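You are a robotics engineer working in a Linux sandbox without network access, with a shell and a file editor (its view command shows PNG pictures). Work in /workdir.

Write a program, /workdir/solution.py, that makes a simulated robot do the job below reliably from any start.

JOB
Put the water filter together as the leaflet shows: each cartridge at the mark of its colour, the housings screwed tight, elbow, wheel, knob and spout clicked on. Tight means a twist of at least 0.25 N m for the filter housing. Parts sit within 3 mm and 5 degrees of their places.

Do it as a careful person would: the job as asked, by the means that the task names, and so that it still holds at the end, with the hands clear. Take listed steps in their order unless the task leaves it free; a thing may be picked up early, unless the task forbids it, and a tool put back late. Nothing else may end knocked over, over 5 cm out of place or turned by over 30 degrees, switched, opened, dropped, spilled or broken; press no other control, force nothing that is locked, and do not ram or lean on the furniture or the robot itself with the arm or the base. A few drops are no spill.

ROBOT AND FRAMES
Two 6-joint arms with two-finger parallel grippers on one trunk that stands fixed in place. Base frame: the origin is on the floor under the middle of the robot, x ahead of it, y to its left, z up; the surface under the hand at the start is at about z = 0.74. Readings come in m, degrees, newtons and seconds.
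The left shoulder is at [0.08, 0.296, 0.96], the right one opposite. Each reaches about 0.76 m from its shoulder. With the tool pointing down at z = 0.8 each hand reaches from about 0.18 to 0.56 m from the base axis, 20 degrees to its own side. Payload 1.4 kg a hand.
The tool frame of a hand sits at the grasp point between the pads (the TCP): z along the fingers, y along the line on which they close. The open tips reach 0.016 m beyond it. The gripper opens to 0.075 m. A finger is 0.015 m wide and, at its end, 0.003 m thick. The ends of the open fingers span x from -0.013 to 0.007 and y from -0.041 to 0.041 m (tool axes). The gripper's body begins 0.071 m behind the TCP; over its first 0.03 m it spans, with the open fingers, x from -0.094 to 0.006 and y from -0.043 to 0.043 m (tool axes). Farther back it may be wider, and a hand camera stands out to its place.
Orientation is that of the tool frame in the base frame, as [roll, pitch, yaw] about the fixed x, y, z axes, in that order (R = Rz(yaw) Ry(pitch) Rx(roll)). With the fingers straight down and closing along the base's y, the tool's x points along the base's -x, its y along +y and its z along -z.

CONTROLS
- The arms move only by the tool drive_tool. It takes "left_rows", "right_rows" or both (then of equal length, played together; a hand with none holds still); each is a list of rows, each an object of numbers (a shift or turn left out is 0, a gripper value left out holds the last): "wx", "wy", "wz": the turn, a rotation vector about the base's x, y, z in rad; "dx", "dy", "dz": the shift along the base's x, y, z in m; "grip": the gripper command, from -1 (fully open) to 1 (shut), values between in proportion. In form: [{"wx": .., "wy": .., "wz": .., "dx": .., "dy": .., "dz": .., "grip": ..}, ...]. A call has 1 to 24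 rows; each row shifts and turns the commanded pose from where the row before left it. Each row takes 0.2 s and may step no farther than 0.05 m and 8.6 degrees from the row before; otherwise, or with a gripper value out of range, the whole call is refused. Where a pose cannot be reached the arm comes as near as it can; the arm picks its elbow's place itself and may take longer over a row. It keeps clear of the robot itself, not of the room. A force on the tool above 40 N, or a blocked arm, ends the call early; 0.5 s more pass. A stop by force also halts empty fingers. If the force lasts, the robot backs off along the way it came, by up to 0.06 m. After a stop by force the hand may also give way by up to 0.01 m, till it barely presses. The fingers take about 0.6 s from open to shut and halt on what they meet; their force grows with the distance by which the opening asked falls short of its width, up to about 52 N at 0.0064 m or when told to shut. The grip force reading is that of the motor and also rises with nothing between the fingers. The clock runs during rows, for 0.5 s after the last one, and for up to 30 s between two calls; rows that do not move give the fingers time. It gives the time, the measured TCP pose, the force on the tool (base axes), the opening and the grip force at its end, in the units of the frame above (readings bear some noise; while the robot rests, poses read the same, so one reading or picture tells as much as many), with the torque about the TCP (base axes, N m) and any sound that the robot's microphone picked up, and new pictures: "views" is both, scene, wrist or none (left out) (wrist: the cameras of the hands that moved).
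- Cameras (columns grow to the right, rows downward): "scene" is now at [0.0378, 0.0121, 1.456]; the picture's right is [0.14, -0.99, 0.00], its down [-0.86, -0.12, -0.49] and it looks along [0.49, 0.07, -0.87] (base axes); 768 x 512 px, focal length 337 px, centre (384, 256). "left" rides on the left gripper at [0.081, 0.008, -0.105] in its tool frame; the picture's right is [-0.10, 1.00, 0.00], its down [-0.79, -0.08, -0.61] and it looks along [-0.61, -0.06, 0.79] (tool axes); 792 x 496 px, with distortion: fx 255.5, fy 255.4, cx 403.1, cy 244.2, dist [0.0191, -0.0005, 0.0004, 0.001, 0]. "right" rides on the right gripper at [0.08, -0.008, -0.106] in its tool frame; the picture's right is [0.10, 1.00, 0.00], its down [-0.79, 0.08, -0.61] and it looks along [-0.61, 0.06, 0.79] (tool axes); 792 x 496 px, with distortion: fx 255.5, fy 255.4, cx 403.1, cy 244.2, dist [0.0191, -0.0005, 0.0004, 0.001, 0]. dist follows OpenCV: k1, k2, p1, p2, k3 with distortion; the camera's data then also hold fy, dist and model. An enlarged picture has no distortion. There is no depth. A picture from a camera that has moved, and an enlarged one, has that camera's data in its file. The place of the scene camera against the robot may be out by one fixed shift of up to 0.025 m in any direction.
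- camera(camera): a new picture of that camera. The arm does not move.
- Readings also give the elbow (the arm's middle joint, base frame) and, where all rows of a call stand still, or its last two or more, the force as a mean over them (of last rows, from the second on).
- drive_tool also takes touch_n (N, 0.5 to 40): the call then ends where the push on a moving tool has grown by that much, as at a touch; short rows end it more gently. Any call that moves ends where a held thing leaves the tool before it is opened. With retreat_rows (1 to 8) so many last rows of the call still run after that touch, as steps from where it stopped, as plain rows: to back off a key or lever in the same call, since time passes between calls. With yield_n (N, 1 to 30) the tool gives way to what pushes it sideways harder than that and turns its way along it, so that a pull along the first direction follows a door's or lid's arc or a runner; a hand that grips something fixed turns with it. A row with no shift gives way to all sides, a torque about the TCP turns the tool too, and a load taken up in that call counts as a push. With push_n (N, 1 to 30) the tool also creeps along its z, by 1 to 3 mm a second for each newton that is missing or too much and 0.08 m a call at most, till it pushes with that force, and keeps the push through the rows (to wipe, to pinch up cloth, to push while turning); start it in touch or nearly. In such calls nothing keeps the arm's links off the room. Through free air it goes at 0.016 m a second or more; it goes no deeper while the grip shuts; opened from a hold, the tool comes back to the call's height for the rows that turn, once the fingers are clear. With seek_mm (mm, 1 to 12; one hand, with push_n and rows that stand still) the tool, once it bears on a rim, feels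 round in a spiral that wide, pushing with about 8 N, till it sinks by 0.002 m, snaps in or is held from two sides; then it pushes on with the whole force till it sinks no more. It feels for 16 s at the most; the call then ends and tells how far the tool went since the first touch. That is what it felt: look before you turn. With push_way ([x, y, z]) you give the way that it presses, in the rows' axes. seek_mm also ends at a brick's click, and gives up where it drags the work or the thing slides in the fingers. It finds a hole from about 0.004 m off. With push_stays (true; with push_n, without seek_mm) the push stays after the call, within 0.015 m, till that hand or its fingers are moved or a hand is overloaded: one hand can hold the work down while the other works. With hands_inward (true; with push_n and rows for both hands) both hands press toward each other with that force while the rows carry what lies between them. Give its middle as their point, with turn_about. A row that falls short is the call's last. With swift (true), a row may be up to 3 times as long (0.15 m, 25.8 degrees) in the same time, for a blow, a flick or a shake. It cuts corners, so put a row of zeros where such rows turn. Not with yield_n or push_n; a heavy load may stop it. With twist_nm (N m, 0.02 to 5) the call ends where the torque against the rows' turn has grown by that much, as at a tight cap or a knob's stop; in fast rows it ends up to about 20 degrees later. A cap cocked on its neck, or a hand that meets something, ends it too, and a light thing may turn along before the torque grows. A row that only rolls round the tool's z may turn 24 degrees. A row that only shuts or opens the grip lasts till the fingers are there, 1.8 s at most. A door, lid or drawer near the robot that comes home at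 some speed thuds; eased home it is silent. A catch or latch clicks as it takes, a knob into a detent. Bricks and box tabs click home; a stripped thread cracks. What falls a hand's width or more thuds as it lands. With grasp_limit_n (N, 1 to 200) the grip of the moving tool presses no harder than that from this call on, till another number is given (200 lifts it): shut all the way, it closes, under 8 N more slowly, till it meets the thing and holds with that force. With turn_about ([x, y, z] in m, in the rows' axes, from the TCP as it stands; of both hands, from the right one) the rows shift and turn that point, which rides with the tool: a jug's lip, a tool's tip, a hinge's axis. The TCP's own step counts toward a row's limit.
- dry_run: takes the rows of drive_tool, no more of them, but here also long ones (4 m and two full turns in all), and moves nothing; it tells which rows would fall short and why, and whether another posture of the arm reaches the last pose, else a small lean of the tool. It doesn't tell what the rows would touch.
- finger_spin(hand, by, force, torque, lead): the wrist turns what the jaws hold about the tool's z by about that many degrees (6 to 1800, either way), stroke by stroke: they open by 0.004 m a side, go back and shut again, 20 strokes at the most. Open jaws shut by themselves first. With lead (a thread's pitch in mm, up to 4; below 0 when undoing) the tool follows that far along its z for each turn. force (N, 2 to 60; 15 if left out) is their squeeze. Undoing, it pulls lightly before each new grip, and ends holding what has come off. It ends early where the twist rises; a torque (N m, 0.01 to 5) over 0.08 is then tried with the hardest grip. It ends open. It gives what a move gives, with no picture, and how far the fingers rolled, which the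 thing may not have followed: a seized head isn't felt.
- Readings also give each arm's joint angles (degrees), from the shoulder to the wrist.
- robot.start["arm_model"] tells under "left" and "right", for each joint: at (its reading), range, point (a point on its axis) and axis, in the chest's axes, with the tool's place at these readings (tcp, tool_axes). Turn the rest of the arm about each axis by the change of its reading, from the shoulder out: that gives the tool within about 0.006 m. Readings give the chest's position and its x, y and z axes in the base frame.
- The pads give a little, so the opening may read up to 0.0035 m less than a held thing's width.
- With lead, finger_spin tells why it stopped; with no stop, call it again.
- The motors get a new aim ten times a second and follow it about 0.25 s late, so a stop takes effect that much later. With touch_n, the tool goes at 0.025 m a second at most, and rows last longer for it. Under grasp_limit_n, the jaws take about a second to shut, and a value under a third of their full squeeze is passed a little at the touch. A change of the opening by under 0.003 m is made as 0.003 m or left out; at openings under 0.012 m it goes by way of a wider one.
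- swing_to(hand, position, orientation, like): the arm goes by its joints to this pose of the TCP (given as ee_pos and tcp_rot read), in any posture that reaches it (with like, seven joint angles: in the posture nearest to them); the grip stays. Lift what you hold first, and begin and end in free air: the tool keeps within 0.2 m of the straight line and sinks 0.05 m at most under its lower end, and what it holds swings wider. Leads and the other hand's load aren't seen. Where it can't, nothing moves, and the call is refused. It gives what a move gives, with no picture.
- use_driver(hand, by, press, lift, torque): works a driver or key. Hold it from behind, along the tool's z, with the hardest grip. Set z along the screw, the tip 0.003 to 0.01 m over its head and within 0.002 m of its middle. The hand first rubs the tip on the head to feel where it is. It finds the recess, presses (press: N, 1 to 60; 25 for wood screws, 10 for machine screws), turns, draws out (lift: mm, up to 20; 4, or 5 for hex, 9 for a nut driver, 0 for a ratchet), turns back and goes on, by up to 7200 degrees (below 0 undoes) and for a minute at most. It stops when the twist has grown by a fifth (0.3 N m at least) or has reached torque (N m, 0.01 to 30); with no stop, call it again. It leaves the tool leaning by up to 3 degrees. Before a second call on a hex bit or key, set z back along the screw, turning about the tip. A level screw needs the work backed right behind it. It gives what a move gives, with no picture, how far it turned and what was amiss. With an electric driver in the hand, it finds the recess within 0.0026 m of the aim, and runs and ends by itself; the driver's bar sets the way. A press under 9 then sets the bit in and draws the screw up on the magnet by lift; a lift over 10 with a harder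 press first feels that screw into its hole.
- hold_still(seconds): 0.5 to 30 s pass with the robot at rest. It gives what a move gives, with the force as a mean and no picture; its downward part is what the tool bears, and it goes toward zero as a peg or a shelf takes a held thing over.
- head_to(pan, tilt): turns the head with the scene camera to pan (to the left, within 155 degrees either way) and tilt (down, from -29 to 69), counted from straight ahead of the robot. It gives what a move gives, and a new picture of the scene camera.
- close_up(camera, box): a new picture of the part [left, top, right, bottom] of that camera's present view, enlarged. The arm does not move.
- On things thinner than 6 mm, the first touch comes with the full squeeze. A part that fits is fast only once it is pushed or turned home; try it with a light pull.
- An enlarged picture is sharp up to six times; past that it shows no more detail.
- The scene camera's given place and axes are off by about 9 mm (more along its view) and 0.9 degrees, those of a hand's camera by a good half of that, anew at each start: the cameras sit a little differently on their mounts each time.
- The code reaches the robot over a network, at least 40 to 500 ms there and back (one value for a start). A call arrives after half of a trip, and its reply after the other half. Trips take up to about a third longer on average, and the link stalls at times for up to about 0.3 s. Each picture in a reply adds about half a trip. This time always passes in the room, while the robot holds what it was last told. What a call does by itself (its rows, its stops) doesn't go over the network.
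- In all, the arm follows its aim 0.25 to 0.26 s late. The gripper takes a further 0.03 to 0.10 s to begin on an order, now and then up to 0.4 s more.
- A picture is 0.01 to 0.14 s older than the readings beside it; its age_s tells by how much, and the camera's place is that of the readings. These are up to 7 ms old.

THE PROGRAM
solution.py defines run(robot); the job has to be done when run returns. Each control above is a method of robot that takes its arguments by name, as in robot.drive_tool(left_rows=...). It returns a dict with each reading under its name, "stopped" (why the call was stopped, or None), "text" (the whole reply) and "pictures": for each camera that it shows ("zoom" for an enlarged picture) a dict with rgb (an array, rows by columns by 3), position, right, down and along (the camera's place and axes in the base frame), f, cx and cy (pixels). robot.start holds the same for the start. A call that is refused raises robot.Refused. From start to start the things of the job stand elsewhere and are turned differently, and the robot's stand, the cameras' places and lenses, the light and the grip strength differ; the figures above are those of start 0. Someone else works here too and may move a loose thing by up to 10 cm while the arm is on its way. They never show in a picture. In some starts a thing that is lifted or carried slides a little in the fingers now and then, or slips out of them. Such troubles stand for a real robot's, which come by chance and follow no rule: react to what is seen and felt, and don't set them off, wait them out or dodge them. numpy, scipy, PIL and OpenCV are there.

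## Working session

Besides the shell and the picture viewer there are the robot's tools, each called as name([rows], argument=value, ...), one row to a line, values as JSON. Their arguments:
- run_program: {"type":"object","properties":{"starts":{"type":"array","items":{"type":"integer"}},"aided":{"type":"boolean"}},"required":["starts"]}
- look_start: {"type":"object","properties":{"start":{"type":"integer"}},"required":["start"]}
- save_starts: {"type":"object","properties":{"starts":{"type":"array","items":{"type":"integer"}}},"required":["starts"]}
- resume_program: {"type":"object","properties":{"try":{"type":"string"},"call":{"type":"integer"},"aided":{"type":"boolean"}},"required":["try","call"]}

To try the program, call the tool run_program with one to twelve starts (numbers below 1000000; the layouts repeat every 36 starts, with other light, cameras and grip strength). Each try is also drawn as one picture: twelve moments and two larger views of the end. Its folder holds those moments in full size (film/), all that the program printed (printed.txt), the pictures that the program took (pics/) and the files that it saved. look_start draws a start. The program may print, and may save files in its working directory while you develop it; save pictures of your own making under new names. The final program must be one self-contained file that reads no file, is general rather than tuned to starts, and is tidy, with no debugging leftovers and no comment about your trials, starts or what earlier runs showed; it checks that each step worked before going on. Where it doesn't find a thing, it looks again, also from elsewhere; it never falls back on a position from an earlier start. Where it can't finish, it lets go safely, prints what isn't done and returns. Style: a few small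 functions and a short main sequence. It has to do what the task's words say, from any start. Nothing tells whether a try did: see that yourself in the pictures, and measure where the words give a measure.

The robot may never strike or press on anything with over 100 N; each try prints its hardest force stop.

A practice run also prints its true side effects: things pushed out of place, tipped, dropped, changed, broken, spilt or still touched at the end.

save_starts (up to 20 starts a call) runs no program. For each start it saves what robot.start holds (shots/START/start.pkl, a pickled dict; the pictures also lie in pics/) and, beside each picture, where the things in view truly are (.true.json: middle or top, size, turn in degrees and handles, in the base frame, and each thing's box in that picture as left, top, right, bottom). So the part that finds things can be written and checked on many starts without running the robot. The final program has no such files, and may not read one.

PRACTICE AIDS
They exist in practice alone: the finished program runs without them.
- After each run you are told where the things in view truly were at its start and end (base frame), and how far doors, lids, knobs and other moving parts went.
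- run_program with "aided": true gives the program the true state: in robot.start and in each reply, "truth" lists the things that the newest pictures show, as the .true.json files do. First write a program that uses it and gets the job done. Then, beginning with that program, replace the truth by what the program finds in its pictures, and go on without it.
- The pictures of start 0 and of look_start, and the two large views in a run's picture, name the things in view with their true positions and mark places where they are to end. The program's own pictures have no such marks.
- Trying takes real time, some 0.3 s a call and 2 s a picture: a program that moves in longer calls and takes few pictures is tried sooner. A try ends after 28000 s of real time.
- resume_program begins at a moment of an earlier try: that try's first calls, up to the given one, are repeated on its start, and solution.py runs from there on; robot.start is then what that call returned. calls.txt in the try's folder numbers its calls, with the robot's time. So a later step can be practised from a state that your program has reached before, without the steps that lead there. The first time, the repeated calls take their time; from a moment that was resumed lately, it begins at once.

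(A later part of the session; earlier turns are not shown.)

```bash
cd /workdir && wc -l src/*.py exp/full.py exp/devhooks.py && cat src/geom.py src/vision.py
```

```text
  186 src/arm.py
  165 src/geom.py
  285 src/job.py
  204 src/parts.py
  215 src/plan.py
  173 src/survey.py
  333 src/vision.py
  213 src/work.py
   37 exp/full.py
  108 exp/devhooks.py
 1919 total
import copy
import itertools
import math
from functools import partial

import cv2
import numpy as np
from scipy.optimize import least_squares
from scipy.spatial import ConvexHull
from scipy.spatial.transform import Rotation

# ---------------------------------------------------------------- geometry (most of it also takes stacks)

UP = np.array([0.0, 0.0, 1.0])
MM, DEG = 0.001, math.pi / 180
TABLE = 0.74
inv = np.linalg.inv


def norm(v):
    return np.linalg.norm(v, axis=-1)


def unit(v):
    v = np.asarray(v, float)
    return v / (norm(v)[..., None] + 1e-12)


def about(axis, angle):
    angle, i, j = np.asarray(angle, float), (axis + 1) % 3, (axis + 2) % 3
    R = np.zeros(angle.shape + (3, 3))
    R[..., axis, axis] = 1
    R[..., i, i] = R[..., j, j] = np.cos(angle)
    R[..., j, i], R[..., i, j] = np.sin(angle), -np.sin(angle)
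    return R


rx, ry, rz = (partial(about, axis) for axis in range(3))


def rot(w):
    return cv2.Rodrigues(np.asarray(w, float))[0]


def rotvec(R):
    return Rotation.from_matrix(R).as_rotvec()


def pose(R=np.eye(3), p=(0, 0, 0)):
    p = np.asarray(p, float)
    T = np.zeros(np.broadcast_shapes(R.shape[:-2], p.shape[:-1]) + (4, 4))
    T[..., :3, :3], T[..., :3, 3], T[..., 3, 3] = R, p, 1
    return T


def shift(x, y, z):
    """A shift given in mm."""
    return pose(p=np.array([x, y, z]) * MM)


def raised(T, height):
    return pose(p=UP * height) @ T


def apply(T, points):
    points = np.asarray(points, float)
    return points @ T[..., :3, :3].swapaxes(-1, -2) + (T[..., :3, 3] if points.ndim == 1 else T[..., None, :3, 3])


def nudged(T, step, pivot):
    """T shifted by step[:3] and turned by step[3:] about the pivot."""
    R = rot(step[3:])
    return pose(R, pivot + step[:3] - R @ pivot) @ T


def step_between(A, B, pivot):
    """The step with which nudged() takes A to B."""
    D = B @ inv(A)
    moved = np.einsum("...ij,...j->...i", D[..., :3, :3], pivot) + D[..., :3, 3]
    return np.concatenate([moved - pivot, rotvec(D[..., :3, :3])], -1)


def wrap(a):
    return (a + math.pi) % (2 * math.pi) - math.pi


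def bearing(v):
    return np.arctan2(v[..., 1], v[..., 0])


def angle_between(a, b):
    return math.atan2(norm(np.cross(a, b)), np.dot(a, b))


def turn_onto(a, b):
    """The shortest rotation that takes direction a to direction b."""
    return rot(unit(np.cross(a, b) + 1e-9) * angle_between(a, b))


def circle(count):
    return np.arange(count) * 2 * math.pi / count


def tool_axes(heading, lean=0.0):
    """Fingers down and closing level, their tips leaning towards the heading, away from the camera."""
    return rz(heading) @ ry(-np.asarray(lean)) @ np.diag([-1.0, 1.0, -1.0])


# ---------------------------------------------------------------- arm kinematics

SIDE = {"left": 1, "right": -1}
FOOT = {hand: np.array([0.06, 0.3 * side, 0.96]) for hand, side in SIDE.items()}
UPPER, FORE, FORE_BEND = 0.264, math.hypot(0.245, 0.06), math.atan2(0.06, 0.245)
WRIST, HAND = 0.074, np.array([0.044, 0.0, 0.1663])
TOOL0 = np.array([[0.0, 0, 1], [0, 1, 0], [-1, 0, 0]])
Q_LOW = np.radians([-140, -88, 2, -88, -88, -118])
Q_HIGH = np.radians([140, 118, 175, 88, 88, 118])


def forward(hand, q):
    """The tool's pose, and a point and the axis of each joint."""
    q = np.moveaxis(q, -1, 0)
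    A = rz(q[0])
    shoulder = FOOT[hand] + 0.02 * A[..., 0]
    elbow = shoulder + UPPER * (A @ ry(q[1]))[..., 2]
    B = A @ ry(q[1] + q[2] - math.pi / 2)
    wrist = elbow + B @ [0.245, 0, 0.06]
    C = B @ ry(q[3])
    cross = wrist + WRIST * C[..., 0]
    R = C @ rz(q[4]) @ rx(q[5]) @ TOOL0
    points = np.stack([shoulder - 0.02 * A[..., 0], shoulder, elbow, wrist, cross, cross], -2)
    axes = np.stack([A[..., 2], A[..., 1], A[..., 1], A[..., 1], C[..., 2], R[..., 2]], -2)
    return pose(R, cross + R @ HAND), points, axes


def inverse(hand, T):
    """Joint angles for a tool pose, elbow up; beyond the arm's length the elbow comes out straight."""
    R = T[..., :3, :3]
    w = T[..., :3, 3] - R @ HAND - FOOT[hand]
    heading = bearing(w)
    M = rz(-heading) @ R @ TOOL0.T
    pitch = np.arctan2(-M[..., 2, 0], M[..., 0, 0])
    r = norm(w[..., :2]) - 0.02 - WRIST * np.cos(pitch)
    z = w[..., 2] + WRIST * np.sin(pitch)
    bend = np.arccos(((r * r + z * z - UPPER ** 2 - FORE ** 2) / (2 * UPPER * FORE)).clip(-1, 1))
    shoulder = np.arctan2(r, z) - np.arctan2(FORE * np.sin(bend), UPPER + FORE * np.cos(bend))
    elbow = bend + FORE_BEND
    return np.stack([heading, shoulder, elbow, wrap(pitch - shoulder - elbow + math.pi / 2),
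                     np.arcsin(M[..., 1, 0].clip(-1, 1)), np.arctan2(-M[..., 1, 2], M[..., 1, 1])], -1)


def margin(q):
    """How far (rad) the nearest joint is from its stop, or the elbow from straight."""
    return np.minimum(np.minimum(q - Q_LOW, Q_HIGH - q).min(-1), (q[..., 2] - FORE_BEND) * 0.5 - 0.12)


def torques(hand, q, force, point):
    """The joint torques that exert a force at a point of the tool."""
    T, points, axes = forward(hand, q)
    return (np.cross(apply(T, point)[..., None, :] - points, force) * axes).sum(-1)


def pose_of(reading, hand):
    R = Rotation.from_euler("xyz", reading[hand + "_tcp_rot"], degrees=True).as_matrix()
    return pose(R, reading[hand + "_ee_pos"])


# ---------------------------------------------------------------- shapes

# An edge's cue is the mix of log colours that is higher on the thing's side of it; ANY takes every contrast.
ANY, LIGHT, DARK, RED, GREEN, BLUE, YELLOW = range(7)
CUES = np.array([[0, 0, 0], [0.6, 0.3, 0.1], [-0.33, -0.34, -0.33], [1, -1, 0], [-0.6, 1.2, -0.6],
                 [-1, 0, 1], [1, 0, -1]], np.float32)


class Tube:
    """A solid or hollow cylinder along the z of its frame, sized in mm."""

    def __init__(self, z0, z1, outer, inner=0.0, at=np.eye(4)):
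        self.back, (self.z0, self.z1, self.outer, self.inner) = inv(at), np.array([z0, z1, outer, inner]) * MM
        heights = np.linspace(self.z0, self.z1, 2 + int((z1 - z0) / 20))
        rim = rz(circle(12 if outer > 5 else 4))[..., 0] * self.outer
        self.corners = apply(at, np.vstack([rim + z * UP for z in heights]))

    def hides(self, points, eye):
        p = apply(self.back, points)
        d = apply(self.back, eye) - p
        dz = np.where(np.abs(d[:, 2]) < 1e-9, 1e-9, d[:, 2])
        t = np.sort([(self.z0 + 0.3 * MM - p[:, 2]) / dz, (self.z1 - 0.3 * MM - p[:, 2]) / dz], axis=0).clip(0, 1)
        a, b, c = (d[:, :2] ** 2).sum(1) + 1e-12, (p[:, :2] * d[:, :2]).sum(1), (p[:, :2] ** 2).sum(1)

        def within(r):
            root = np.sqrt(np.maximum(b * b - a * (c - r * r), 0))
            return np.maximum(np.minimum((root - b) / a, t[1]) - np.maximum((-root - b) / a, t[0]), 0)

        hollow = within(self.inner + 0.3 * MM) if self.inner else 0
        return within(self.outer - 0.3 * MM) - hollow > 1e-5

    def distance(self, points):
        p = apply(self.back, points)
        r = np.hypot(p[:, 0], p[:, 1])
        a = np.maximum(r - self.outer, (self.inner or -1) - r)
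        b = np.maximum(self.z0 - p[:, 2], p[:, 2] - self.z1)
        return np.hypot(np.maximum(a, 0), np.maximum(b, 0)) + np.minimum(np.maximum(a, b), 0)


class Block:
    """The convex hull of some points given in mm."""

    def __init__(self, corners):
        self.corners = np.array(corners, float) * MM
        self.planes = np.unique(ConvexHull(self.corners).equations.round(6), axis=0)

    def hides(self, points, eye):
        start = points @ self.planes[:, :3].T + self.planes[:, 3]
        rate = self.planes[:, :3] @ eye + self.planes[:, 3] - start
        t = -start / np.where(np.abs(rate) < 1e-12, 1e-12, rate)
        return np.where(rate < 0, t, 0).max(1) + 1e-4 < np.where(rate >= 0, t, 1).min(1).clip(max=1)

    def distance(self, points):
        return (points @ self.planes[:, :3].T + self.planes[:, 3]).max(1)


def lattice(xs, ys, zs):
    return np.stack(np.meshgrid(xs, ys, zs), -1).reshape(-1, 3)


def box(xs, ys, zs):
    return Block(lattice(xs, ys, zs))


class Shape:
    """The edges that a thing shows, and the solids that hide other edges or stand in a hand's way."""

    def __init__(self, *solids):
        self.rims, self.walls, self.lines, self.solids = [], [], [], list(solids)

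    def lathe(self, profile, cue, at=np.eye(4), creases=(), skip=()):
        """A turned surface. Its profile (radius, height in mm) runs upwards on the outside."""
        p = np.array(profile, float) * MM
        normals = unit(np.diff(p, axis=0)[:, ::-1] * [1, -1])
        for i, n in enumerate(normals):
            if n[0] > 0.5 and norm(p[i + 1] - p[i]) > 2.5 * MM:
                self.walls.append((at, p[i], p[i + 1], n, cue))
            if i and i not in skip:
                self.rims.append((at, p[i], normals[i - 1], n, cue, dict(creases).get(i)))
        return self

    def band(self, radius, height, side, cue):
        """A change of colour round a cylinder; the cue's colour lies above it (side 1) or below (-1)."""
        self.rims.append((np.eye(4), np.array([radius, height]) * MM, np.array([1, side * 1e-3]), np.array([1.0, 0]), None, cue))
        return self

    def line(self, a, b, out, cue, faces=None, rounding=0.0):
        """A straight edge; with two face normals it shows only as an outline."""
        self.lines.append((np.array(a) * MM, np.array(b) * MM, unit(out), cue, faces, rounding * MM))
        return self

    def frame(self, middle, half, inset, cue, side=None, rounding=0.0):
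        """The sides of a level rectangle; with side 1 or -1 they are the top or bottom edges of a slab."""
        for out in rz(circle(4))[..., 0]:
            way = np.cross(UP, out)
            at, way = middle + out * (np.abs(out[:2]) @ half), way * (np.abs(way[:2]) @ half - inset)
            self.line(at - way, at + way, out + UP * (side or 0), cue, side and (out, UP * side), rounding)
        return self

    def corners(self):
        return np.vstack([solid.corners for solid in self.solids])

    def edges(self, eye, pitch):
        """Points about `pitch` (rad) apart on the edges seen from the eye: place, tangent, outward, cue."""
        found = [np.zeros((0, 10))]

        def add(at, p, tangent, out, cue):
            rows = np.empty((len(p), 10))
            rows[:, :3], rows[:, 9] = apply(at, p), cue
            rows[:, 3:6], rows[:, 6:9] = tangent @ at[:3, :3].T, out @ at[:3, :3].T
            found.append(rows)

        def spread(a, b, e):
            n = int(min(60, max(2, norm(unit(a - e) - unit(b - e)) / pitch)))
            return a + (b - a) * ((np.arange(n) + 0.7) / (n + 0.4))[:, None]

        for at, (r, z), n0, n1, cue, crease in self.rims:
            e = apply(inv(at), eye)
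            radial = rz(circle(int(min(90, max(10, 5.5 * r / norm(e - z * UP) / pitch)))))[..., 0]
            p, tangent = radial * r + z * UP, radial[:, [1, 0, 2]] * [-1, 1, 0]
            sight = unit(e - p)
            f0, f1 = [(sight * radial).sum(1) * n[0] + sight[:, 2] * n[1] for n in (n0, n1)]
            if cue is not None and n0[0] * n1[1] - n0[1] * n1[0] > 0:
                k = f0 * f1 < 0
                add(at, p[k], tangent[k], radial[k] * (n0 + n1)[0] + UP * (n0 + n1)[1], cue)
            if crease is not None:
                k = np.minimum(f0, f1) > 0.1
                add(at, p[k], tangent[k], radial[k] * (n1 - n0)[0] + UP * (n1 - n0)[1], crease)
        for at, (r0, z0), (r1, z1), n, cue in self.walls:
            e = apply(inv(at), eye)
            c = (n[0] * r0 - n[1] * (e[2] - z0)) / (n[0] * math.hypot(e[0], e[1]) + 1e-9)
            for t in (bearing(e) + math.acos(c), bearing(e) - math.acos(c)) if abs(c) < 1 else ():
                radial = np.array([math.cos(t), math.sin(t), 0])
                a, b = radial * r0 + z0 * UP, radial * r1 + z1 * UP
                add(at, spread(a, b, e), unit(b - a), radial, cue)
        for a, b, out, cue, faces, rounding in self.lines:
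            if faces is None or (faces[0] @ (eye - a)) * (faces[1] @ (eye - a)) < 0:
                n = unit(np.cross(b - a, eye - a)) if rounding else out
                add(np.eye(4), spread(a, b, eye) + n * np.sign(n @ out) * rounding, unit(b - a), out, cue)
        return np.vstack(found)


def hidden(bodies, points, eye):
    """Which points the bodies, a shape and its pose each, hide from the eye."""
    mask = np.zeros(len(points), bool)
    for shape, T in bodies:
        back = inv(T)
        p, e = apply(back, points), apply(back, eye)
        for solid in shape.solids:
            mask |= solid.hides(p, e)
    return mask


def gaps(bodies, points, reach=0.11):
    """The distance of each point from the nearest body, up to the reach."""
    flat = points.reshape(-1, 3)
    gap = np.full(len(flat), reach)
    for shape, T in bodies:
        corners = apply(T, shape.corners())
        near = np.flatnonzero(((flat > corners.min(0) - reach) & (flat < corners.max(0) + reach)).all(1))
        if len(near):
            p = apply(inv(T), flat[near])
            gap[near] = np.min([gap[near]] + [solid.distance(p) for solid in shape.solids], 0)
    return gap.reshape(points.shape[:-1])


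# ---------------------------------------------------------------- fitting shapes to pictures


def camera_pose(picture):
    R = np.array([picture["right"], picture["down"], picture["along"]]).T
    return pose(Rotation.from_matrix(R).as_matrix(), picture["position"])


class Lens:
    """A camera at a pose."""

    def __init__(self, picture, T):
        self.T, self.eye = T, T[:3, 3]
        self.f = np.array([picture["f"], picture.get("fy", picture["f"])])
        self.centre = np.array([picture["cx"], picture["cy"]]) - 0.5
        self.dist = picture.get("dist", [0] * 4)[:4]
        self.size = np.array(picture["rgb"].shape[1::-1])

    def pixels(self, points):
        p = (np.asarray(points) - self.eye) @ self.T[:3, :3]
        x, y = np.moveaxis(p[..., :2] / np.maximum(p[..., 2:], 1e-4), -1, 0).clip(-3, 3)
        k1, k2, p1, p2 = self.dist
        r = x * x + y * y
        k = 1 + k1 * r + k2 * r * r
        return np.stack([x * k + 2 * p1 * x * y + p2 * (r + 2 * x * x),
                         y * k + p1 * (r + 2 * y * y) + 2 * p2 * x * y], -1) * self.f + self.centre

    def shows(self, points, border=4):
        uv = self.pixels(points)
        return ((uv > border) & (uv < self.size - 1 - border)).all(-1)


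class View(Lens):
    """A picture, and the bodies that hid things when it was taken."""

    def __init__(self, picture, T, screens=()):
        super().__init__(picture, T)
        self.picture, self.rgb, self.screens = picture, picture["rgb"], list(screens)
        self.log = np.log(cv2.GaussianBlur(self.rgb.astype(np.float32), (0, 0), 0.9) + 12)

    def behind(self, bodies):
        view = copy.copy(self)
        view.screens = self.screens + bodies
        return view


def sample(image, uv):
    uv = np.asarray(uv, np.float32)
    return cv2.remap(image, uv[..., 0], uv[..., 1], cv2.INTER_LINEAR, borderMode=cv2.BORDER_REPLICATE)


class Trace:
    """The visible edge points of a shape in a view, and how they move when the shape does."""

    def __init__(self, view, shape, X, pivot, gap=6):
        e = shape.edges(apply(inv(X), view.eye), gap / view.f[0])
        p = apply(X, e[:, :3])
        keep = view.shows(p)
        keep[keep] = ~hidden([(shape, X)] + view.screens, p[keep], view.eye)
        e, p = e[keep], p[keep]
        self.view, self.points, self.cue, self.uv = view, p, e[:, 9].astype(int), view.pixels(p)
        slope = np.stack([view.pixels(p + d) - self.uv for d in np.eye(3) * 1e-5], -1) / 1e-5
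        along, out = [np.einsum("nij,nj->ni", slope, e[:, k:k + 3] @ X[:3, :3].T) for k in (3, 6)]
        normal = unit(along[:, ::-1] * [1, -1])
        self.normal = normal * np.where((normal * out).sum(1) < 0, -1, 1)[:, None]
        self.motion = np.concatenate([slope, np.cross((p - pivot)[:, None], slope)], -1)
        self.J = np.einsum("ni,nij->nj", self.normal, self.motion)

    def match(self, reach):
        """For each point the offset (px) of the best edge along its normal, and how clear that edge is."""
        n = len(self.uv)
        if n == 0:
            return np.zeros(0), np.zeros(0)
        s = np.arange(-math.ceil(reach) - 2, math.ceil(reach) + 2.1, 0.5)
        line = self.uv[:, None] + self.normal[:, None] * s[:, None]
        aside = self.normal[:, None, ::-1] * [1, -1]
        colours = sum(sample(self.view.log, line + aside * k) for k in (-1.5, 0, 1.5)) / 3
        step, s = colours[:, :-4] - colours[:, 4:], s[2:-2]
        strength = np.where(self.cue[:, None] == ANY, norm(step) * 0.6, np.einsum("nsc,nc->ns", step, CUES[self.cue]))
        a, b, c = strength[:, :-2], strength[:, 1:-1], strength[:, 2:]
        clear = np.where((b >= a) & (b > c), np.maximum(b, 0) ** 2 / (b * b + 0.06 ** 2), 0)
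        rank = clear * np.maximum(b, 0) ** 0.3 * np.exp(-(s[1:-1] / reach) ** 2)
        best = np.arange(n), rank.argmax(1)
        a, b, c = a[best], b[best], c[best]
        return s[1:-1][best[1]] + (0.25 * (a - c) / np.minimum(a - 2 * b + c, -1e-9)).clip(-0.5, 0.5), clear[best]


def edge_maps(view, kinds, low, high, scale):
    """For each (cue, direction in eighths of a turn) how clear such an edge is at each place of a shrunk crop."""
    crop = cv2.resize(view.log[low[1]:high[1], low[0]:high[0]], None, fx=scale, fy=scale, interpolation=cv2.INTER_AREA)
    gx, gy = [cv2.Sobel(crop, cv2.CV_32F, *d, scale=0.25) for d in ((1, 0), (0, 1))]
    maps = []
    for cue, k in kinds:
        c, s = math.cos(k * math.pi / 4), math.sin(k * math.pi / 4)
        if cue == ANY:
            across, along = [norm(g) * np.float32(0.6) for g in (gx * c + gy * s, gy * c - gx * s)]
        else:
            x, y = gx @ CUES[cue], gy @ CUES[cue]
            across, along = x * c + y * s, np.abs(y * c - x * s)
        g = np.maximum(across - along * 0.8, 0) ** 2
        maps.append(g / (g + 0.06 ** 2))
    return maps


def search(trace, spread):
    """The step, within about three times the spread, that lays the trace best on edges."""
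    rng = np.random.default_rng(0)
    pick = rng.permutation(len(trace.uv))[:220]
    uv, motion = trace.uv[pick], trace.motion[pick] @ spread
    sway = np.median(np.sqrt((motion ** 2).sum((1, 2))))
    scale = min(1.0, max(7 / sway, 70 / np.ptp(uv, axis=0).max().clip(1)))
    low = np.maximum(uv.min(0) - 3 * sway - 8, 0).astype(int)
    high = np.minimum(uv.max(0) + 3 * sway + 8, trace.view.size).astype(int)
    way = np.round(bearing(-trace.normal[pick]) * 4 / math.pi).astype(int) % 8
    kinds, which = np.unique(np.c_[trace.cue[pick], way], axis=0, return_inverse=True)
    maps = edge_maps(trace.view, kinds, low, high, scale)
    uv, motion = (uv - low + 0.5) * scale, (motion * scale).reshape(-1, 6)
    tries, noise = rng.normal(size=(2500, 6)) * 1.2, 0.45
    for width in (7, 5, 3, 3, 1):
        disc = cv2.getStructuringElement(cv2.MORPH_ELLIPSE, (width, width))
        soft = np.array([cv2.GaussianBlur(cv2.dilate(m, disc), (0, 0), 0.3 * width + 0.5) for m in maps])
        at = (uv + (tries @ motion.T).reshape(len(tries), -1, 2)).astype(np.int32)
        score = soft[which.ravel(), at[..., 1].clip(0, soft.shape[1] - 1), at[..., 0].clip(0, soft.shape[2] - 1)].mean(1)
        best = tries[np.argsort(0.004 * (tries ** 2).sum(1) - score)[:40]]
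        tries = np.vstack([best, best.repeat(30, 0) + rng.normal(size=(1200, 6)) * noise])
        noise *= 0.55
    return spread @ best[0]


def doubt(shifts, turns, axes=np.eye(3)):
    """A spread of poses: so many mm along, and degrees about, the given axes."""
    return np.kron(np.eye(2), axes) * np.r_[np.broadcast_to(shifts, 3) * MM, np.broadcast_to(turns, 3) * DEG]


class Fit:
    """The pose X of a shape that lays its edges on those in the views, near the guess within the spread.

    Its share is the part of the edge points that found an edge in the first view.
    """

    def __init__(self, shape, guess, views, pivot, spread, rough=True):
        self.X, self.pivot, self.share, self.count = guess, pivot, 0.0, 0
        self.covariance = spread @ spread.T
        prior = np.diag([0.0] * 6 + [1 / (0.1 * MM) ** 2])
        prior[:6, :6] = inv(self.covariance)
        X, step = guess, np.zeros(7)
        for reach in (8, 5, 3, 2, 2):
            traces = [Trace(view, shape, X, pivot) for view in views]
            if len(traces[0].uv) < 12:
                return
            if reach == 8 and rough:
                X = nudged(X, search(traces[0], spread), pivot)
                continue
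            offset, clear = np.concatenate([t.match(reach) for t in traces], axis=1)
            # The seventh unknown is by how much all edges lie further out than drawn.
            J = np.vstack([np.c_[t.J, t.view.f[0] / norm(t.points - t.view.eye)] for t in traces])
            away, step[:6] = np.r_[step_between(guess, X, pivot), 0], 0
            for tolerance in (0.6 * reach, 0.4 * reach, 0.3 * reach):
                weight = 0.3 * clear / (1 + ((offset - J @ step) / tolerance) ** 2) ** 2
                covariance = inv(J.T @ (J * weight[:, None]) + prior)
                step = covariance @ (J.T @ (weight * offset) - prior @ away)
            X = nudged(X, step[:6], pivot)
        self.X, self.covariance, self.count = X, covariance[:6, :6], len(traces[0].uv)
        met = (np.abs(offset - J @ step) < np.hypot(1.3, 0.35 * MM * J[:, 6])) & (clear > 0.3)
        self.share = float(met[:self.count].mean())
```

```bash
cd /workdir && cat src/parts.py src/arm.py
```

```text
# ---------------------------------------------------------------- the kit (sizes in mm, z up as mounted)

DECK = 35
NECKS = (-100, -15, 70)
# Colours are lightness, red less green and blue less green, in logs and counted from the table's.
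WHITE, BLACK, GREY, WOOD = (0.45, 0.13, -0.11), (-1.1, 0.08, -0.05), (-0.1, 0.12, -0.07), (-0.2, 0.37, -0.41)
LEAF, NAVY, SCARLET, LEMON = (-0.5, -0.41, -0.46), (-0.65, -0.14, 0.23), (-0.46, 0.75, -0.34), (-0.15, 0.33, -1.2)
UPRIGHT, INVERTED, ON_SIDE, ON_OTHER_SIDE = rx(np.radians([0, 180, 90, -90]))


class Kind:
    """A sort of thing: its shape, its colour at some dots, the ways it can lie and the ways to hold it."""

    def __init__(self, name, shape, colour, dots, lies=(UPRIGHT,), grips=(), round_=False, blanks=np.zeros((0, 3))):
        self.name, self.shape, self.colour, self.round = name, shape, np.array(colour), round_
        self.dots, self.blanks, self.corners = np.array(dots) * MM, np.array(blanks) * MM, shape.corners()
        self.middle = (self.corners.min(0) + self.corners.max(0)) / 2
        self.radius = norm(self.corners - self.middle).max()
        self.lies = [pose(R, np.r_[-(R @ self.middle)[:2], -(self.corners @ R[2]).min()]) for R in lies]
        self.grips = list(grips)

    def yaws(self, lie, count):
        return pose(rz(circle(1 if self.round and abs(lie[2, 2]) > 0.9 else count)))


class Grip:
    """A way to hold: the pads' point `pad` lies at `at`, the tool's axes are R, and the jaws close to `width`."""

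    def __init__(self, at, R, pad, width, cost=0.0, play=18):
        self.T = shift(*at) @ pose(R) @ shift(-pad[0], 0, -pad[1])
        self.width, self.opening, self.cost = width * MM, min(75, width + play) * MM, cost
        self.at, self.pad = np.array(at) * MM, np.array([pad[0], 0, pad[1]]) * MM


def grips(at, pad, width, leans, headings=(0,), **more):
    return [Grip(at, tool_axes(h * DEG, lean * DEG), pad, width, **more) for h in headings for lean in leans]


def hoop(radius, *heights):
    return np.vstack([rz(circle(8))[..., 0] * radius + z * UP for z in heights])


def base_kind():
    shape = Shape(box((-198, 198), (-58, 58), (2, DECK - 2))).frame((0, 0, DECK - 5), (195, 55), 2, LIGHT, 1, 5)
    for x, y, r, h in [(x, 0, 5.7, 24) for x in NECKS] + [(-170, 28, 4.8, 14), (-170, -28, 2.8, 8), (160, -28, 3.8, 12)]:
        at = shift(x, y, DECK)
        shape.lathe([(0, 0), (r, 0), (r, h - 1.2), (r - 1.2, h), (0, h)], DARK, at).solids.append(Tube(0, h - 1, r, at=at))
    for x in NECKS:
        at = shift(x, 0, DECK)
        shape.lathe([(23, 16), (20.3, 16), (20.3, 0)], LIGHT, at, {1: LIGHT}).solids.append(Tube(-2, 16, 23, 20.3, at))
        shape.frame((x, -46, DECK + 0.2), (17, 7), 1, DARK)
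    at = shift(160, 30, DECK)
    shape.lathe([(12, 0), (12, 22), (8, 22), (7, 21)], ANY, at, {1: ANY, 2: ANY}).solids.append(Tube(-2, 22, 12, at=at))
    dots = np.r_[lattice((-190, -140, -57, 28, 120, 188), (-48, 0, 48), DECK)]
    blanks = np.r_[lattice((-222, 222), (-40, 0, 40), DECK), lattice((-150, -50, 50, 150), (-90, 90), DECK / 2)]
    return Kind("base", shape, WHITE, dots, blanks=blanks)


def leaflet_kind():
    def on_sheet(xs, heights):
        return lattice(xs, 0, heights) @ rx(30 * DEG)

    shape = Shape(Block(np.r_[lattice((-212, 212), (1, 200), 0), on_sheet((-212, 212), 300) + (0, 1, 0)]))
    shape.line((-200, 0, 0), (200, 0, 0), -UP, LIGHT)
    for side in (-1, 1):
        shape.line(*on_sheet(210 * side, (10, 150)), (side, 0, 0), LIGHT)
    dots = np.r_[on_sheet(np.linspace(-200, 200, 9), 9), on_sheet((-200, 200), (45, 90, 130))]
    blanks = np.r_[lattice(np.linspace(-200, 200, 7), -16, 0), on_sheet((-226, 226), (10, 50, 90))]
    return Kind("leaflet", shape, WHITE, dots, blanks=blanks)


def rest_kind():
    shape = Shape(box((-135, 135), (-22, 22), (0, 4)), *[box((-135, 135), ys, (0, 13.9)) for ys in ((-15, -9), (9, 15))])
    shape.frame((0, 0, 4), (135, 22), 3, YELLOW, 1).frame((0, 0, 0), (135, 22), 3, YELLOW, -1)
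    return Kind("seal rest", shape, WOOD, lattice((-128, -90, -45, 0, 45, 90, 128), (-12, 0, 12), 14),
                blanks=lattice((-148, 148), (-15, 15), 5))


def block_kind():
    shape = Shape(Tube(0, 33, 40)).lathe([(0, 0), (40, 0), (40, 33), (0, 33)], YELLOW, creases={2: ANY})
    return Kind("spout block", shape, WOOD, np.r_[hoop(33, 33), hoop(40, 15)], round_=True)


def ring_kind():
    shape = Shape(Tube(0, 3.5, 29.3, 25.3)).lathe([(25.3, 3.5), (25.3, 0), (29.5, 0), (29.5, 3.5), (25.3, 3.5), (25.3, 0)], RED)
    ways = [way for y in (27.4, -27.4) for pad, cost in (((2.5, 12), 0), ((3, 14.8), 1))
            for way in grips((0, y, 2), pad, 4, range(0, 51, 10), cost=cost, play=9)]
    return Kind("ring", shape, SCARLET, hoop(27.4, 3.5), grips=ways, round_=True)


def cartridge_kind(name, colour, cue):
    profile = [(6, 10), (6, 2), (8, 0), (18.5, 0), (18.5, 6), (17.9, 6), (17.9, 84), (18.5, 84), (18.5, 90), (8, 90), (6, 88), (6, 80)]
    shape = Shape(Tube(0, 90, 18, 8)).lathe(profile, cue, creases={1: ANY, 10: LIGHT}, skip=(4, 5, 6, 7))
    ways = grips((0, 0, 68), (-3, 0), 36, range(-60, 76, 15))
    return Kind(name, shape, colour, np.r_[hoop(18, 10, 45, 80), hoop(13, 0, 90)], (UPRIGHT, ON_SIDE), ways, True)


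def housing_kind():
    shape = Shape(Tube(0, 16, 28.7, 24), Tube(16, 97, 27.7, 24), Tube(94, 98, 27), Tube(98, 118.5, 18.3))
    shape.lathe([(26.8, 2), (26.8, 0), (28.9, 0), (28.9, 15.8)], BLUE).band(28.9, 15.8, -1, BLUE)
    shape.lathe([(28.8, 15.8), (27.7, 94.1)], ANY).band(27.7, 94.1, 1, BLUE)
    shape.lathe([(27.7, 94.1), (27.7, 97.5), (26.2, 99.2), (18.6, 99.2), (18.6, 117.5), (17, 119.3), (0, 119.3)], BLUE)
    ways = [way for lean in range(-90, 91, 15) for way in grips((0, 0, 76), (-3, 0), 56, [lean], cost=max(0, lean - 60) / 25)]
    return Kind("housing", shape, NAVY, np.r_[hoop(28, 8, 97), hoop(18.5, 110), hoop(10, 120)], (UPRIGHT, ON_SIDE, INVERTED), ways, True)


def dial_kind(name, colour, cue, r, h, pads):
    shape = Shape(Tube(0, h - 0.5, r)).lathe([(0, 0), (r, 0), (r, h - 1.4), (r - 1.2, h), (0, h)], cue, creases={3: ANY})
    ways = [way for z, pad, cost in pads for way in grips((0, 0, z), pad, 2 * r, range(-60, 91, 10), cost=cost)]
    return Kind(name, shape, colour, np.r_[hoop(0.7 * r, 0, h), hoop(r, h / 2)], (UPRIGHT, INVERTED, ON_SIDE), ways, True)


def elbow_kind():
    at = shift(0, 0, 25) @ pose(ry(math.pi / 2))
    shape = Shape(Tube(0, 33, 9.5, 6.4), Tube(12, 33, 9.5), Tube(0, 20, 8, at=at), Tube(20, 24, 6.4, at=at))
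    shape.lathe([(5.1, 10), (5.1, 1.4), (6.4, 0), (9.5, 0), (9.5, 32.2), (7.7, 34), (0, 34)], ANY, creases={1: ANY, 3: ANY})
    shape.lathe([(8, 6), (8, 20), (6.4, 20), (6.4, 24), (3.4, 24), (3.4, 22)], ANY, at, {4: LIGHT})
    ways = grips((7.25, 0, 25), (1, 10), 33.5, (-90, -75, -60, -42, -30, -15, 0, 15, 30, 45, 55, 62, 75, 90), (90, -90))
    ways += grips((2, 0, 24), (-2, 4), 19, range(-60, 61, 15), (0, 180))
    ways += [Grip((0, 0, 17), lie.T @ tool_axes(h * DEG, lean * DEG), (2, 11), 34)
             for lie in (ON_SIDE, ON_OTHER_SIDE) for h in (0, 180) for lean in (0, 15, 30, 45)]
    dots = np.r_[hoop(9.5, 4, 17, 30), apply(at, hoop(8, 12, 19) * MM) / MM]
    return Kind("elbow", shape, GREY, dots, (ON_SIDE, ON_OTHER_SIDE, UPRIGHT), ways)


def spout_kind():
    shape = Shape(Tube(0, 40, 6), Tube(40, 66, 9), Tube(66, 126, 4))
    shape.lathe([(0, 0), (6, 0), (6, 40), (9, 40), (9, 66), (4, 70), (4, 126)], ANY, skip=(5,))
    arch = [np.array([40 - 40 * math.cos(a), 0, 126 + 40 * math.sin(a)]) for a in np.radians(range(0, 181, 30))]
    arch.append(np.array([80, 0, 110]))
    for a, b in zip(arch, arch[1:]):
        at = pose(turn_onto(UP, b - a), a * MM)
        shape.lathe([(4, 0), (4, norm(b - a))], ANY, at).solids.append(Tube(0, norm(b - a), 4, at=at))
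    shape.lathe([(0, 0), (4, 0), (4, 2)], ANY, shift(*arch[-1]))
    ways = grips((0, 0, 54), (-3, 3), 18, (-30, -15, 50, 60, 75), range(0, 360, 15))
    ways += grips((0, 0, 54), (0, 10), 18, (60, 68, 75, 90), (90, -90), cost=0.3)
    ways += grips((0, 0, 88), (-3, 3), 8, (72, 85), range(0, 360, 15), cost=1)
    ways += grips((0, 0, 88), (0, 10), 8, (72, 85), (90, -90), cost=1.3)
    return Kind("spout", shape, GREY, np.r_[hoop(9, 50, 60), hoop(4, 85, 110), arch + lattice(0, 4.5, 0), arch - lattice(0, 4.5, 0)], (ON_SIDE, ON_OTHER_SIDE), ways)


BASE, LEAFLET, REST, BLOCK = base_kind(), leaflet_kind(), rest_kind(), block_kind()
RING, HOUSING, ELBOW, SPOUT = ring_kind(), housing_kind(), elbow_kind(), spout_kind()
CARTRIDGES = [cartridge_kind("white cartridge", WHITE, ANY), cartridge_kind("black cartridge", BLACK, DARK),
              cartridge_kind("green cartridge", LEAF, GREEN)]
WHEEL = dial_kind("wheel", LEMON, YELLOW, 13.7, 13, [(8, (2, 12), 0)])
KNOB = dial_kind("knob", BLACK, DARK, 14.7, 22, [(13, (0, 8), 0), (15, (1, 10), 0.3)])
# Ways to hold a part that stands on its seat, in order to turn it there.
HANDLES = {HOUSING: grips((0, 0, 113.5), (0, 8), 37.4, (20, 30, 40, 50), range(0, 360, 15), play=15),
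           SPOUT: SPOUT.grips + grips((80, 0, 119), (0, 8), 8, (30, 45, 60, 75), range(0, 360, 15), cost=0.3)}
# Ways to press a part home, where not all will do; a ring is pushed down by a fingertip on either side of its neck.
PRESSES = {SPOUT: [way for way in SPOUT.grips if way.width > 0.01],
           RING: [way for turn in range(-45, 46, 15)
                  for way in grips((0, 0, 4.5), (0, 16), 51, (0, 15, 30), (turn, turn + 180), cost=abs(turn) / 15, play=0)]}


def finger_shape(width):
    """The fingers' edges as the hand's camera sees them, in the tool's frame."""
    shape = Shape()
    for side in (1, -1):
        back = [(6.2, side * (width / 2 + t), z) for z, t in zip((9, 2, -8, -16, -26, -36, -46), (3.7, 5.1, 6.6, 9.1, 13.4, 17.6, 21.8))]
        face = [(x, side * (width / 2 - 0.8 - x * 0.058), z) for x, z in ((-2, 13.2), (-6, 11.9), (-11, 7.8), (-17, 3.7), (-25, -5.2), (-35, -16.9))]
        for chain, out in ((back, side), (face, -side)):
            for a, b in zip(chain, chain[1:]):
                shape.line(a, b, (0, out, 0), DARK)
        shape.line((6.2, side * (width / 2 + 0.4), 15.2), (6.2, side * (width / 2 + 2), 15.2), (1, 0, 1), DARK)
    return shape


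# A finger in sections from tip to root: z, the x where it ends on its far side, and its thickness.
FINGER = [(16, 0, 3), (9, -11, 4), (-8, -28, 7), (-28, -46, 14.5), (-48, -62, 23)]
PALM = Shape(box((-85, -3), (-43, 43), (-85, -65)), box((-92, -73), (-18, 18), (-115, -85)),
             Tube(-195, -85, 29, at=shift(-44, 0, 0)), box((-20, 55), (-14, 14), (-130, -112)))


def jaws_shape(width):
    shape = Shape()
    for side in (1, -1):
        rings = [[(x, side * (width / 2 + y), z) for x, y in ((6.5, -0.5), (6.5, t + 0.5), (far, -0.5), (far, t * 0.7))]
                 for z, far, t in FINGER]
        shape.solids += [Block(a + b) for a, b in zip(rings, rings[1:])]
        shape.solids.append(box((-94, 6), (side * width / 2, side * (width / 2 + 26)), (-65, -48)))
    return shape


def hand_probes():
    """Balls that wrap the hand: place, side of the finger that each rides on, and radius."""
    balls = []
    for side in (1, -1):
        for z in (16, 12, 6, -1, -8, -18, -28, -38, -48):
            far, t = [np.interp(-z, *np.array(FINGER)[:, [0, k]].T * [[-1], [1]]) for k in (1, 2)]
            for x in np.linspace(6.2, far, 2 + int(-far / 14)):
                balls += [(x, side * y, z, side, max(0, -z * 0.04)) for y in (0, t * (1 - 0.3 * (6.2 - x) / (6.2 - far)))]
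        balls += [(x, side * y, -58, side, 8) for x in np.linspace(-87, -1, 8) for y in (7, 17)]
    balls += [(x, y, -76, 0, 12) for x in np.linspace(-80, -8, 5) for y in np.linspace(-32, 32, 5)]
    balls += [(-44, 0, z, 0, 33) for z in (-110, -140, -170)] + [(-80, 0, -100, 0, 23)]
    balls += [(x, 0, -121, 0, 12) for x in (0, 20, 40, 60)] + [(88, y, -117, 0, 20) for y in (-7, 7)]
    balls = np.array(balls, float)
    return balls[:, :3] * MM, balls[:, 3], balls[:, 4] * MM


PROBES, PROBE_SIDES, PROBE_RADII = hand_probes()


# ---------------------------------------------------------------- the arms and cameras

ROW_KEYS = ("dx", "dy", "dz", "wx", "wy", "wz")
OPEN = 0.075
STIFFNESS = np.array([80.0, 80, 80, 10, 10, 10])
# What an arm's model may be out by: joint zeros, sag, the foot's pose and the camera's pose.
ARM_DOUBT = np.r_[np.array([1, 1.2, 1.2, 3.5, 3.5, 3.5]) * DEG, np.array([0.15, 0.2, 1, 1.2]) * DEG,
                  [15 * MM] * 3, [0.7 * DEG] * 3, [5 * MM] * 3, [0.5 * DEG] * 3]


class Setback(Exception):
    """A step has gone wrong, and may be tried again."""


class Eye:
    """A camera; its pose is known once the robot has been calibrated."""

    def __init__(self, cell, name):
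        self.cell, self.name, self.picture = cell, name, cell.robot.start["pictures"][name]

    def lens(self):
        return Lens(self.picture, self.camera())

    def whole(self):
        return View(self.cell.robot.camera(camera=self.name)["pictures"][self.name], self.camera(), self.screens())

    def zoom(self, points, border, detail=0.3 * MM):
        """An enlarged view of the points and a border round them, with no finer pixels there than `detail`."""
        lens = self.lens()
        uv = lens.pixels(np.vstack([points + border * way for way in (*lens.T[:3, :2].T, *-lens.T[:3, :2].T)])).clip(0, lens.size)
        finest = detail * lens.f[0] / norm(np.mean(points, 0) - lens.eye)
        size = lens.size * np.clip(max(finest, (np.ptp(uv, axis=0) / lens.size).max()), 1 / 6, 1)
        low = ((uv.min(0) + uv.max(0) - size) / 2).clip(0, lens.size - size)
        if size[0] > 0.85 * lens.size[0]:
            return self.whole()
        reply = self.cell.robot.close_up(camera=self.name, box=[int(v) for v in (*low, *(low + size))])
        return View(reply["pictures"]["zoom"], lens.T, self.screens())

    def screens(self):
        return [body for arm in self.cell.arms for body in arm.bodies()]


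class Head(Eye):
    def __init__(self, cell):
        super().__init__(cell, "scene")
        self.mount, self.level_known = np.eye(4), False

    def turn(self, pan, tilt):
        self.picture = self.cell.robot.head_to(pan=pan, tilt=tilt)["pictures"]["scene"]

    def camera(self):
        return camera_pose(self.picture) @ self.mount

    def level(self, X):
        """Corrects the camera's pose so that X, as seen by it, stands level on the table; gives X corrected."""
        C = self.camera()
        fix = nudged(np.eye(4), np.r_[0, 0, 0, rotvec(turn_onto(X[:3, 2], UP))], C[:3, 3])
        fix = raised(fix, TABLE - (fix @ X)[2, 3])
        self.mount, self.level_known = self.mount @ inv(C) @ fix @ C, True
        return fix @ X


class Arm(Eye):
    """An arm with its hand and camera. Joint angles are those read; poses are the true ones."""

    def __init__(self, cell, hand):
        super().__init__(cell, hand)
        self.errors, self.sightings, self.held, self.way, self.heard = np.zeros(len(ARM_DOUBT)), [], None, None, ""
        self.note(cell.robot.start)
        self.aim = self.q
        self.mount = inv(pose_of(cell.robot.start, hand)) @ camera_pose(self.picture)

    def note(self, reply):
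        self.q = inverse(self.name, pose_of(reply, self.name))
        self.width, self.squeeze = reply[self.name + "_gripper_width"], reply[self.name + "_gripper_force"]
        self.force, self.torque = np.array(reply[self.name + "_ft_force"]), np.array(reply[self.name + "_ft_torque"])

    def sag(self, q, errors):
        weight = torques(self.name, q, -10 * UP, [-0.044, 0, -0.11])
        return errors[:6] + weight * np.r_[0, errors[6:10], 0]

    def foot(self, errors):
        return nudged(np.eye(4), errors[10:16], FOOT[self.name])

    def tool(self, q=None, errors=None):
        q, errors = self.q if q is None else q, self.errors if errors is None else errors
        return self.foot(errors) @ forward(self.name, q + self.sag(q, errors))[0]

    def camera(self, q=None, errors=None):
        errors = self.errors if errors is None else errors
        return self.tool(q, errors) @ nudged(self.mount, errors[16:], self.mount[:3, 3])

    def joints(self, T):
        true = inverse(self.name, inv(self.foot(self.errors)) @ T)
        return true - self.sag(true - self.sag(true, self.errors), self.errors)

    def links(self, q):
        """The elbow, wrist and cross joints."""
        return apply(self.foot(self.errors), forward(self.name, q + self.errors[:6])[1][..., 2:5, :])

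    def balls(self, q, opening):
        """Balls that wrap the hand, the wrist and the forearm: places and radii."""
        hand = apply(self.tool(q), PROBES + np.multiply.outer(opening, np.outer(PROBE_SIDES, [0, 0.5, 0])))
        mix = np.array([(0.8, 0.2, 0), (0.6, 0.4, 0), (0.4, 0.6, 0), (0.2, 0.8, 0), (0, 1, 0), (0, 0.5, 0.5), (0, 0, 1)])
        return np.concatenate([hand, mix @ self.links(q)], -2), np.r_[PROBE_RADII, [0.055] * 7]

    def bodies(self):
        T, (elbow, wrist, cross) = self.tool(), self.links(self.q)
        limbs = [Tube(-30, norm(b - a) / MM + 30, r, at=pose(turn_onto(UP, b - a), a))
                 for a, b, r in ((FOOT[self.name], elbow, 60), (elbow, wrist, 50), (wrist, cross, 45))]
        return [(jaws_shape(self.width / MM), T), (PALM, T), (Shape(*limbs), np.eye(4))]

    def sight(self, fit, X, camera, floor, fingers=False):
        """Refines the arm's model by a fit of a thing whose pose X is known."""
        whiten = inv(np.linalg.cholesky(fit.covariance + floor @ floor.T))
        self.sightings.append((self.q, X @ inv(fit.X) @ camera, fit.pivot, whiten, fingers))
        q, seen, pivot, whiten, fingers = map(np.array, zip(*self.sightings))

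        def misfit(x):
            errors = x * ARM_DOUBT
            frame = np.where(fingers[:, None, None], inv(self.tool(q, errors)), np.eye(4))
            steps = step_between(seen, frame @ self.camera(q, errors), pivot)
            return np.r_[x, np.einsum("nij,nj->ni", whiten, steps).ravel()]

        self.errors = least_squares(misfit, self.errors / ARM_DOUBT, ftol=1e-4).x * ARM_DOUBT

    def drive(self, path, free=True, grip=None, **guard):
        """Plays joint angles as rows, and gives whether the guard stopped them.

        In free air, the next rows make up for most of what these fell short.
        """
        for first in range(0, len(path), 24):
            T = forward(self.name, np.vstack([self.aim, path[first:first + 24]]))[0]
            rows = [dict(zip(ROW_KEYS, map(float, step))) for step in step_between(T[:-1], T[1:], T[:-1, :3, 3])]
            if grip is not None:
                rows[0]["grip"] = float(1 - 2 * min(grip, OPEN) / OPEN)
            reply = self.cell.robot.drive_tool(**{self.name + "_rows": rows}, **guard)
            for arm in self.cell.arms:
                arm.note(reply)
            self.aim = self.q if reply["stopped"] else path[first:first + 24][-1]
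            self.heard += reply.get("heard") or ""
            if reply["stopped"] and not guard:
                raise Setback(f"the {self.name} arm was stopped: {reply['stopped']}")
            if reply["stopped"]:
                return True
        if free:
            self.aim = self.aim + 0.6 * (self.q - self.aim)
        return False

    def follow(self, path, pace=1.0, **options):
        """Goes smoothly through a dense path of joint angles; pace 1 is the fastest."""
        path = path + np.outer(np.linspace(1, 0, len(path)), self.aim - path[0])
        T = forward(self.name, path)[0]
        step = step_between(T[:-1], T[1:], T[:-1, :3, 3])
        effort = np.max([norm(step[:, :3]) / 0.045, norm(step[:, 3:]) / 0.135, np.abs(np.diff(path, axis=0)).max(1) / 0.18], 0)
        gone = np.r_[0, np.cumsum(effort / pace + 1e-9)]
        t = np.linspace(0, 1, 2 + int(1.35 * gone[-1]))[1:]
        t = gone[-1] * (t + 0.65 * t * (1 - t) * (2 * t - 1))
        return self.drive(np.array([np.interp(t, gone, column) for column in path.T]).T, **options)

    def line(self, A, B, count=12):
        step = step_between(A, B, A[:3, 3])
        return self.joints(np.array([nudged(A, step * t, A[:3, 3]) for t in np.linspace(0, 1, count)]))

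    def glide(self, T, pace=0.25, **options):
        path = self.line(self.tool(), T)
        if margin(path).min() < -0.03:
            raise Setback(f"the {self.name} arm cannot reach there")
        return self.follow(path, pace, **options)

    def settle(self, T, point, within=0.8 * MM, tries=5, upright=1.0):
        """Brings a point of the tool to where it is at pose T; the joints' friction leaves a new error each time."""
        for _ in range(tries):
            if norm(apply(self.tool() - T, point) * (1, 1, upright)) < within:
                break
            self.glide(T)

    def press(self, T, point, force):
        """Aims so far beyond pose T that the soft joints exert the force there, at a point of the tool."""
        q = self.joints(T)
        self.follow(through(self.aim, q + torques(self.name, q, force, point) / STIFFNESS), 0.4, free=False)

    def jaws(self, opening):
        self.drive(self.aim[None], False, opening)
```

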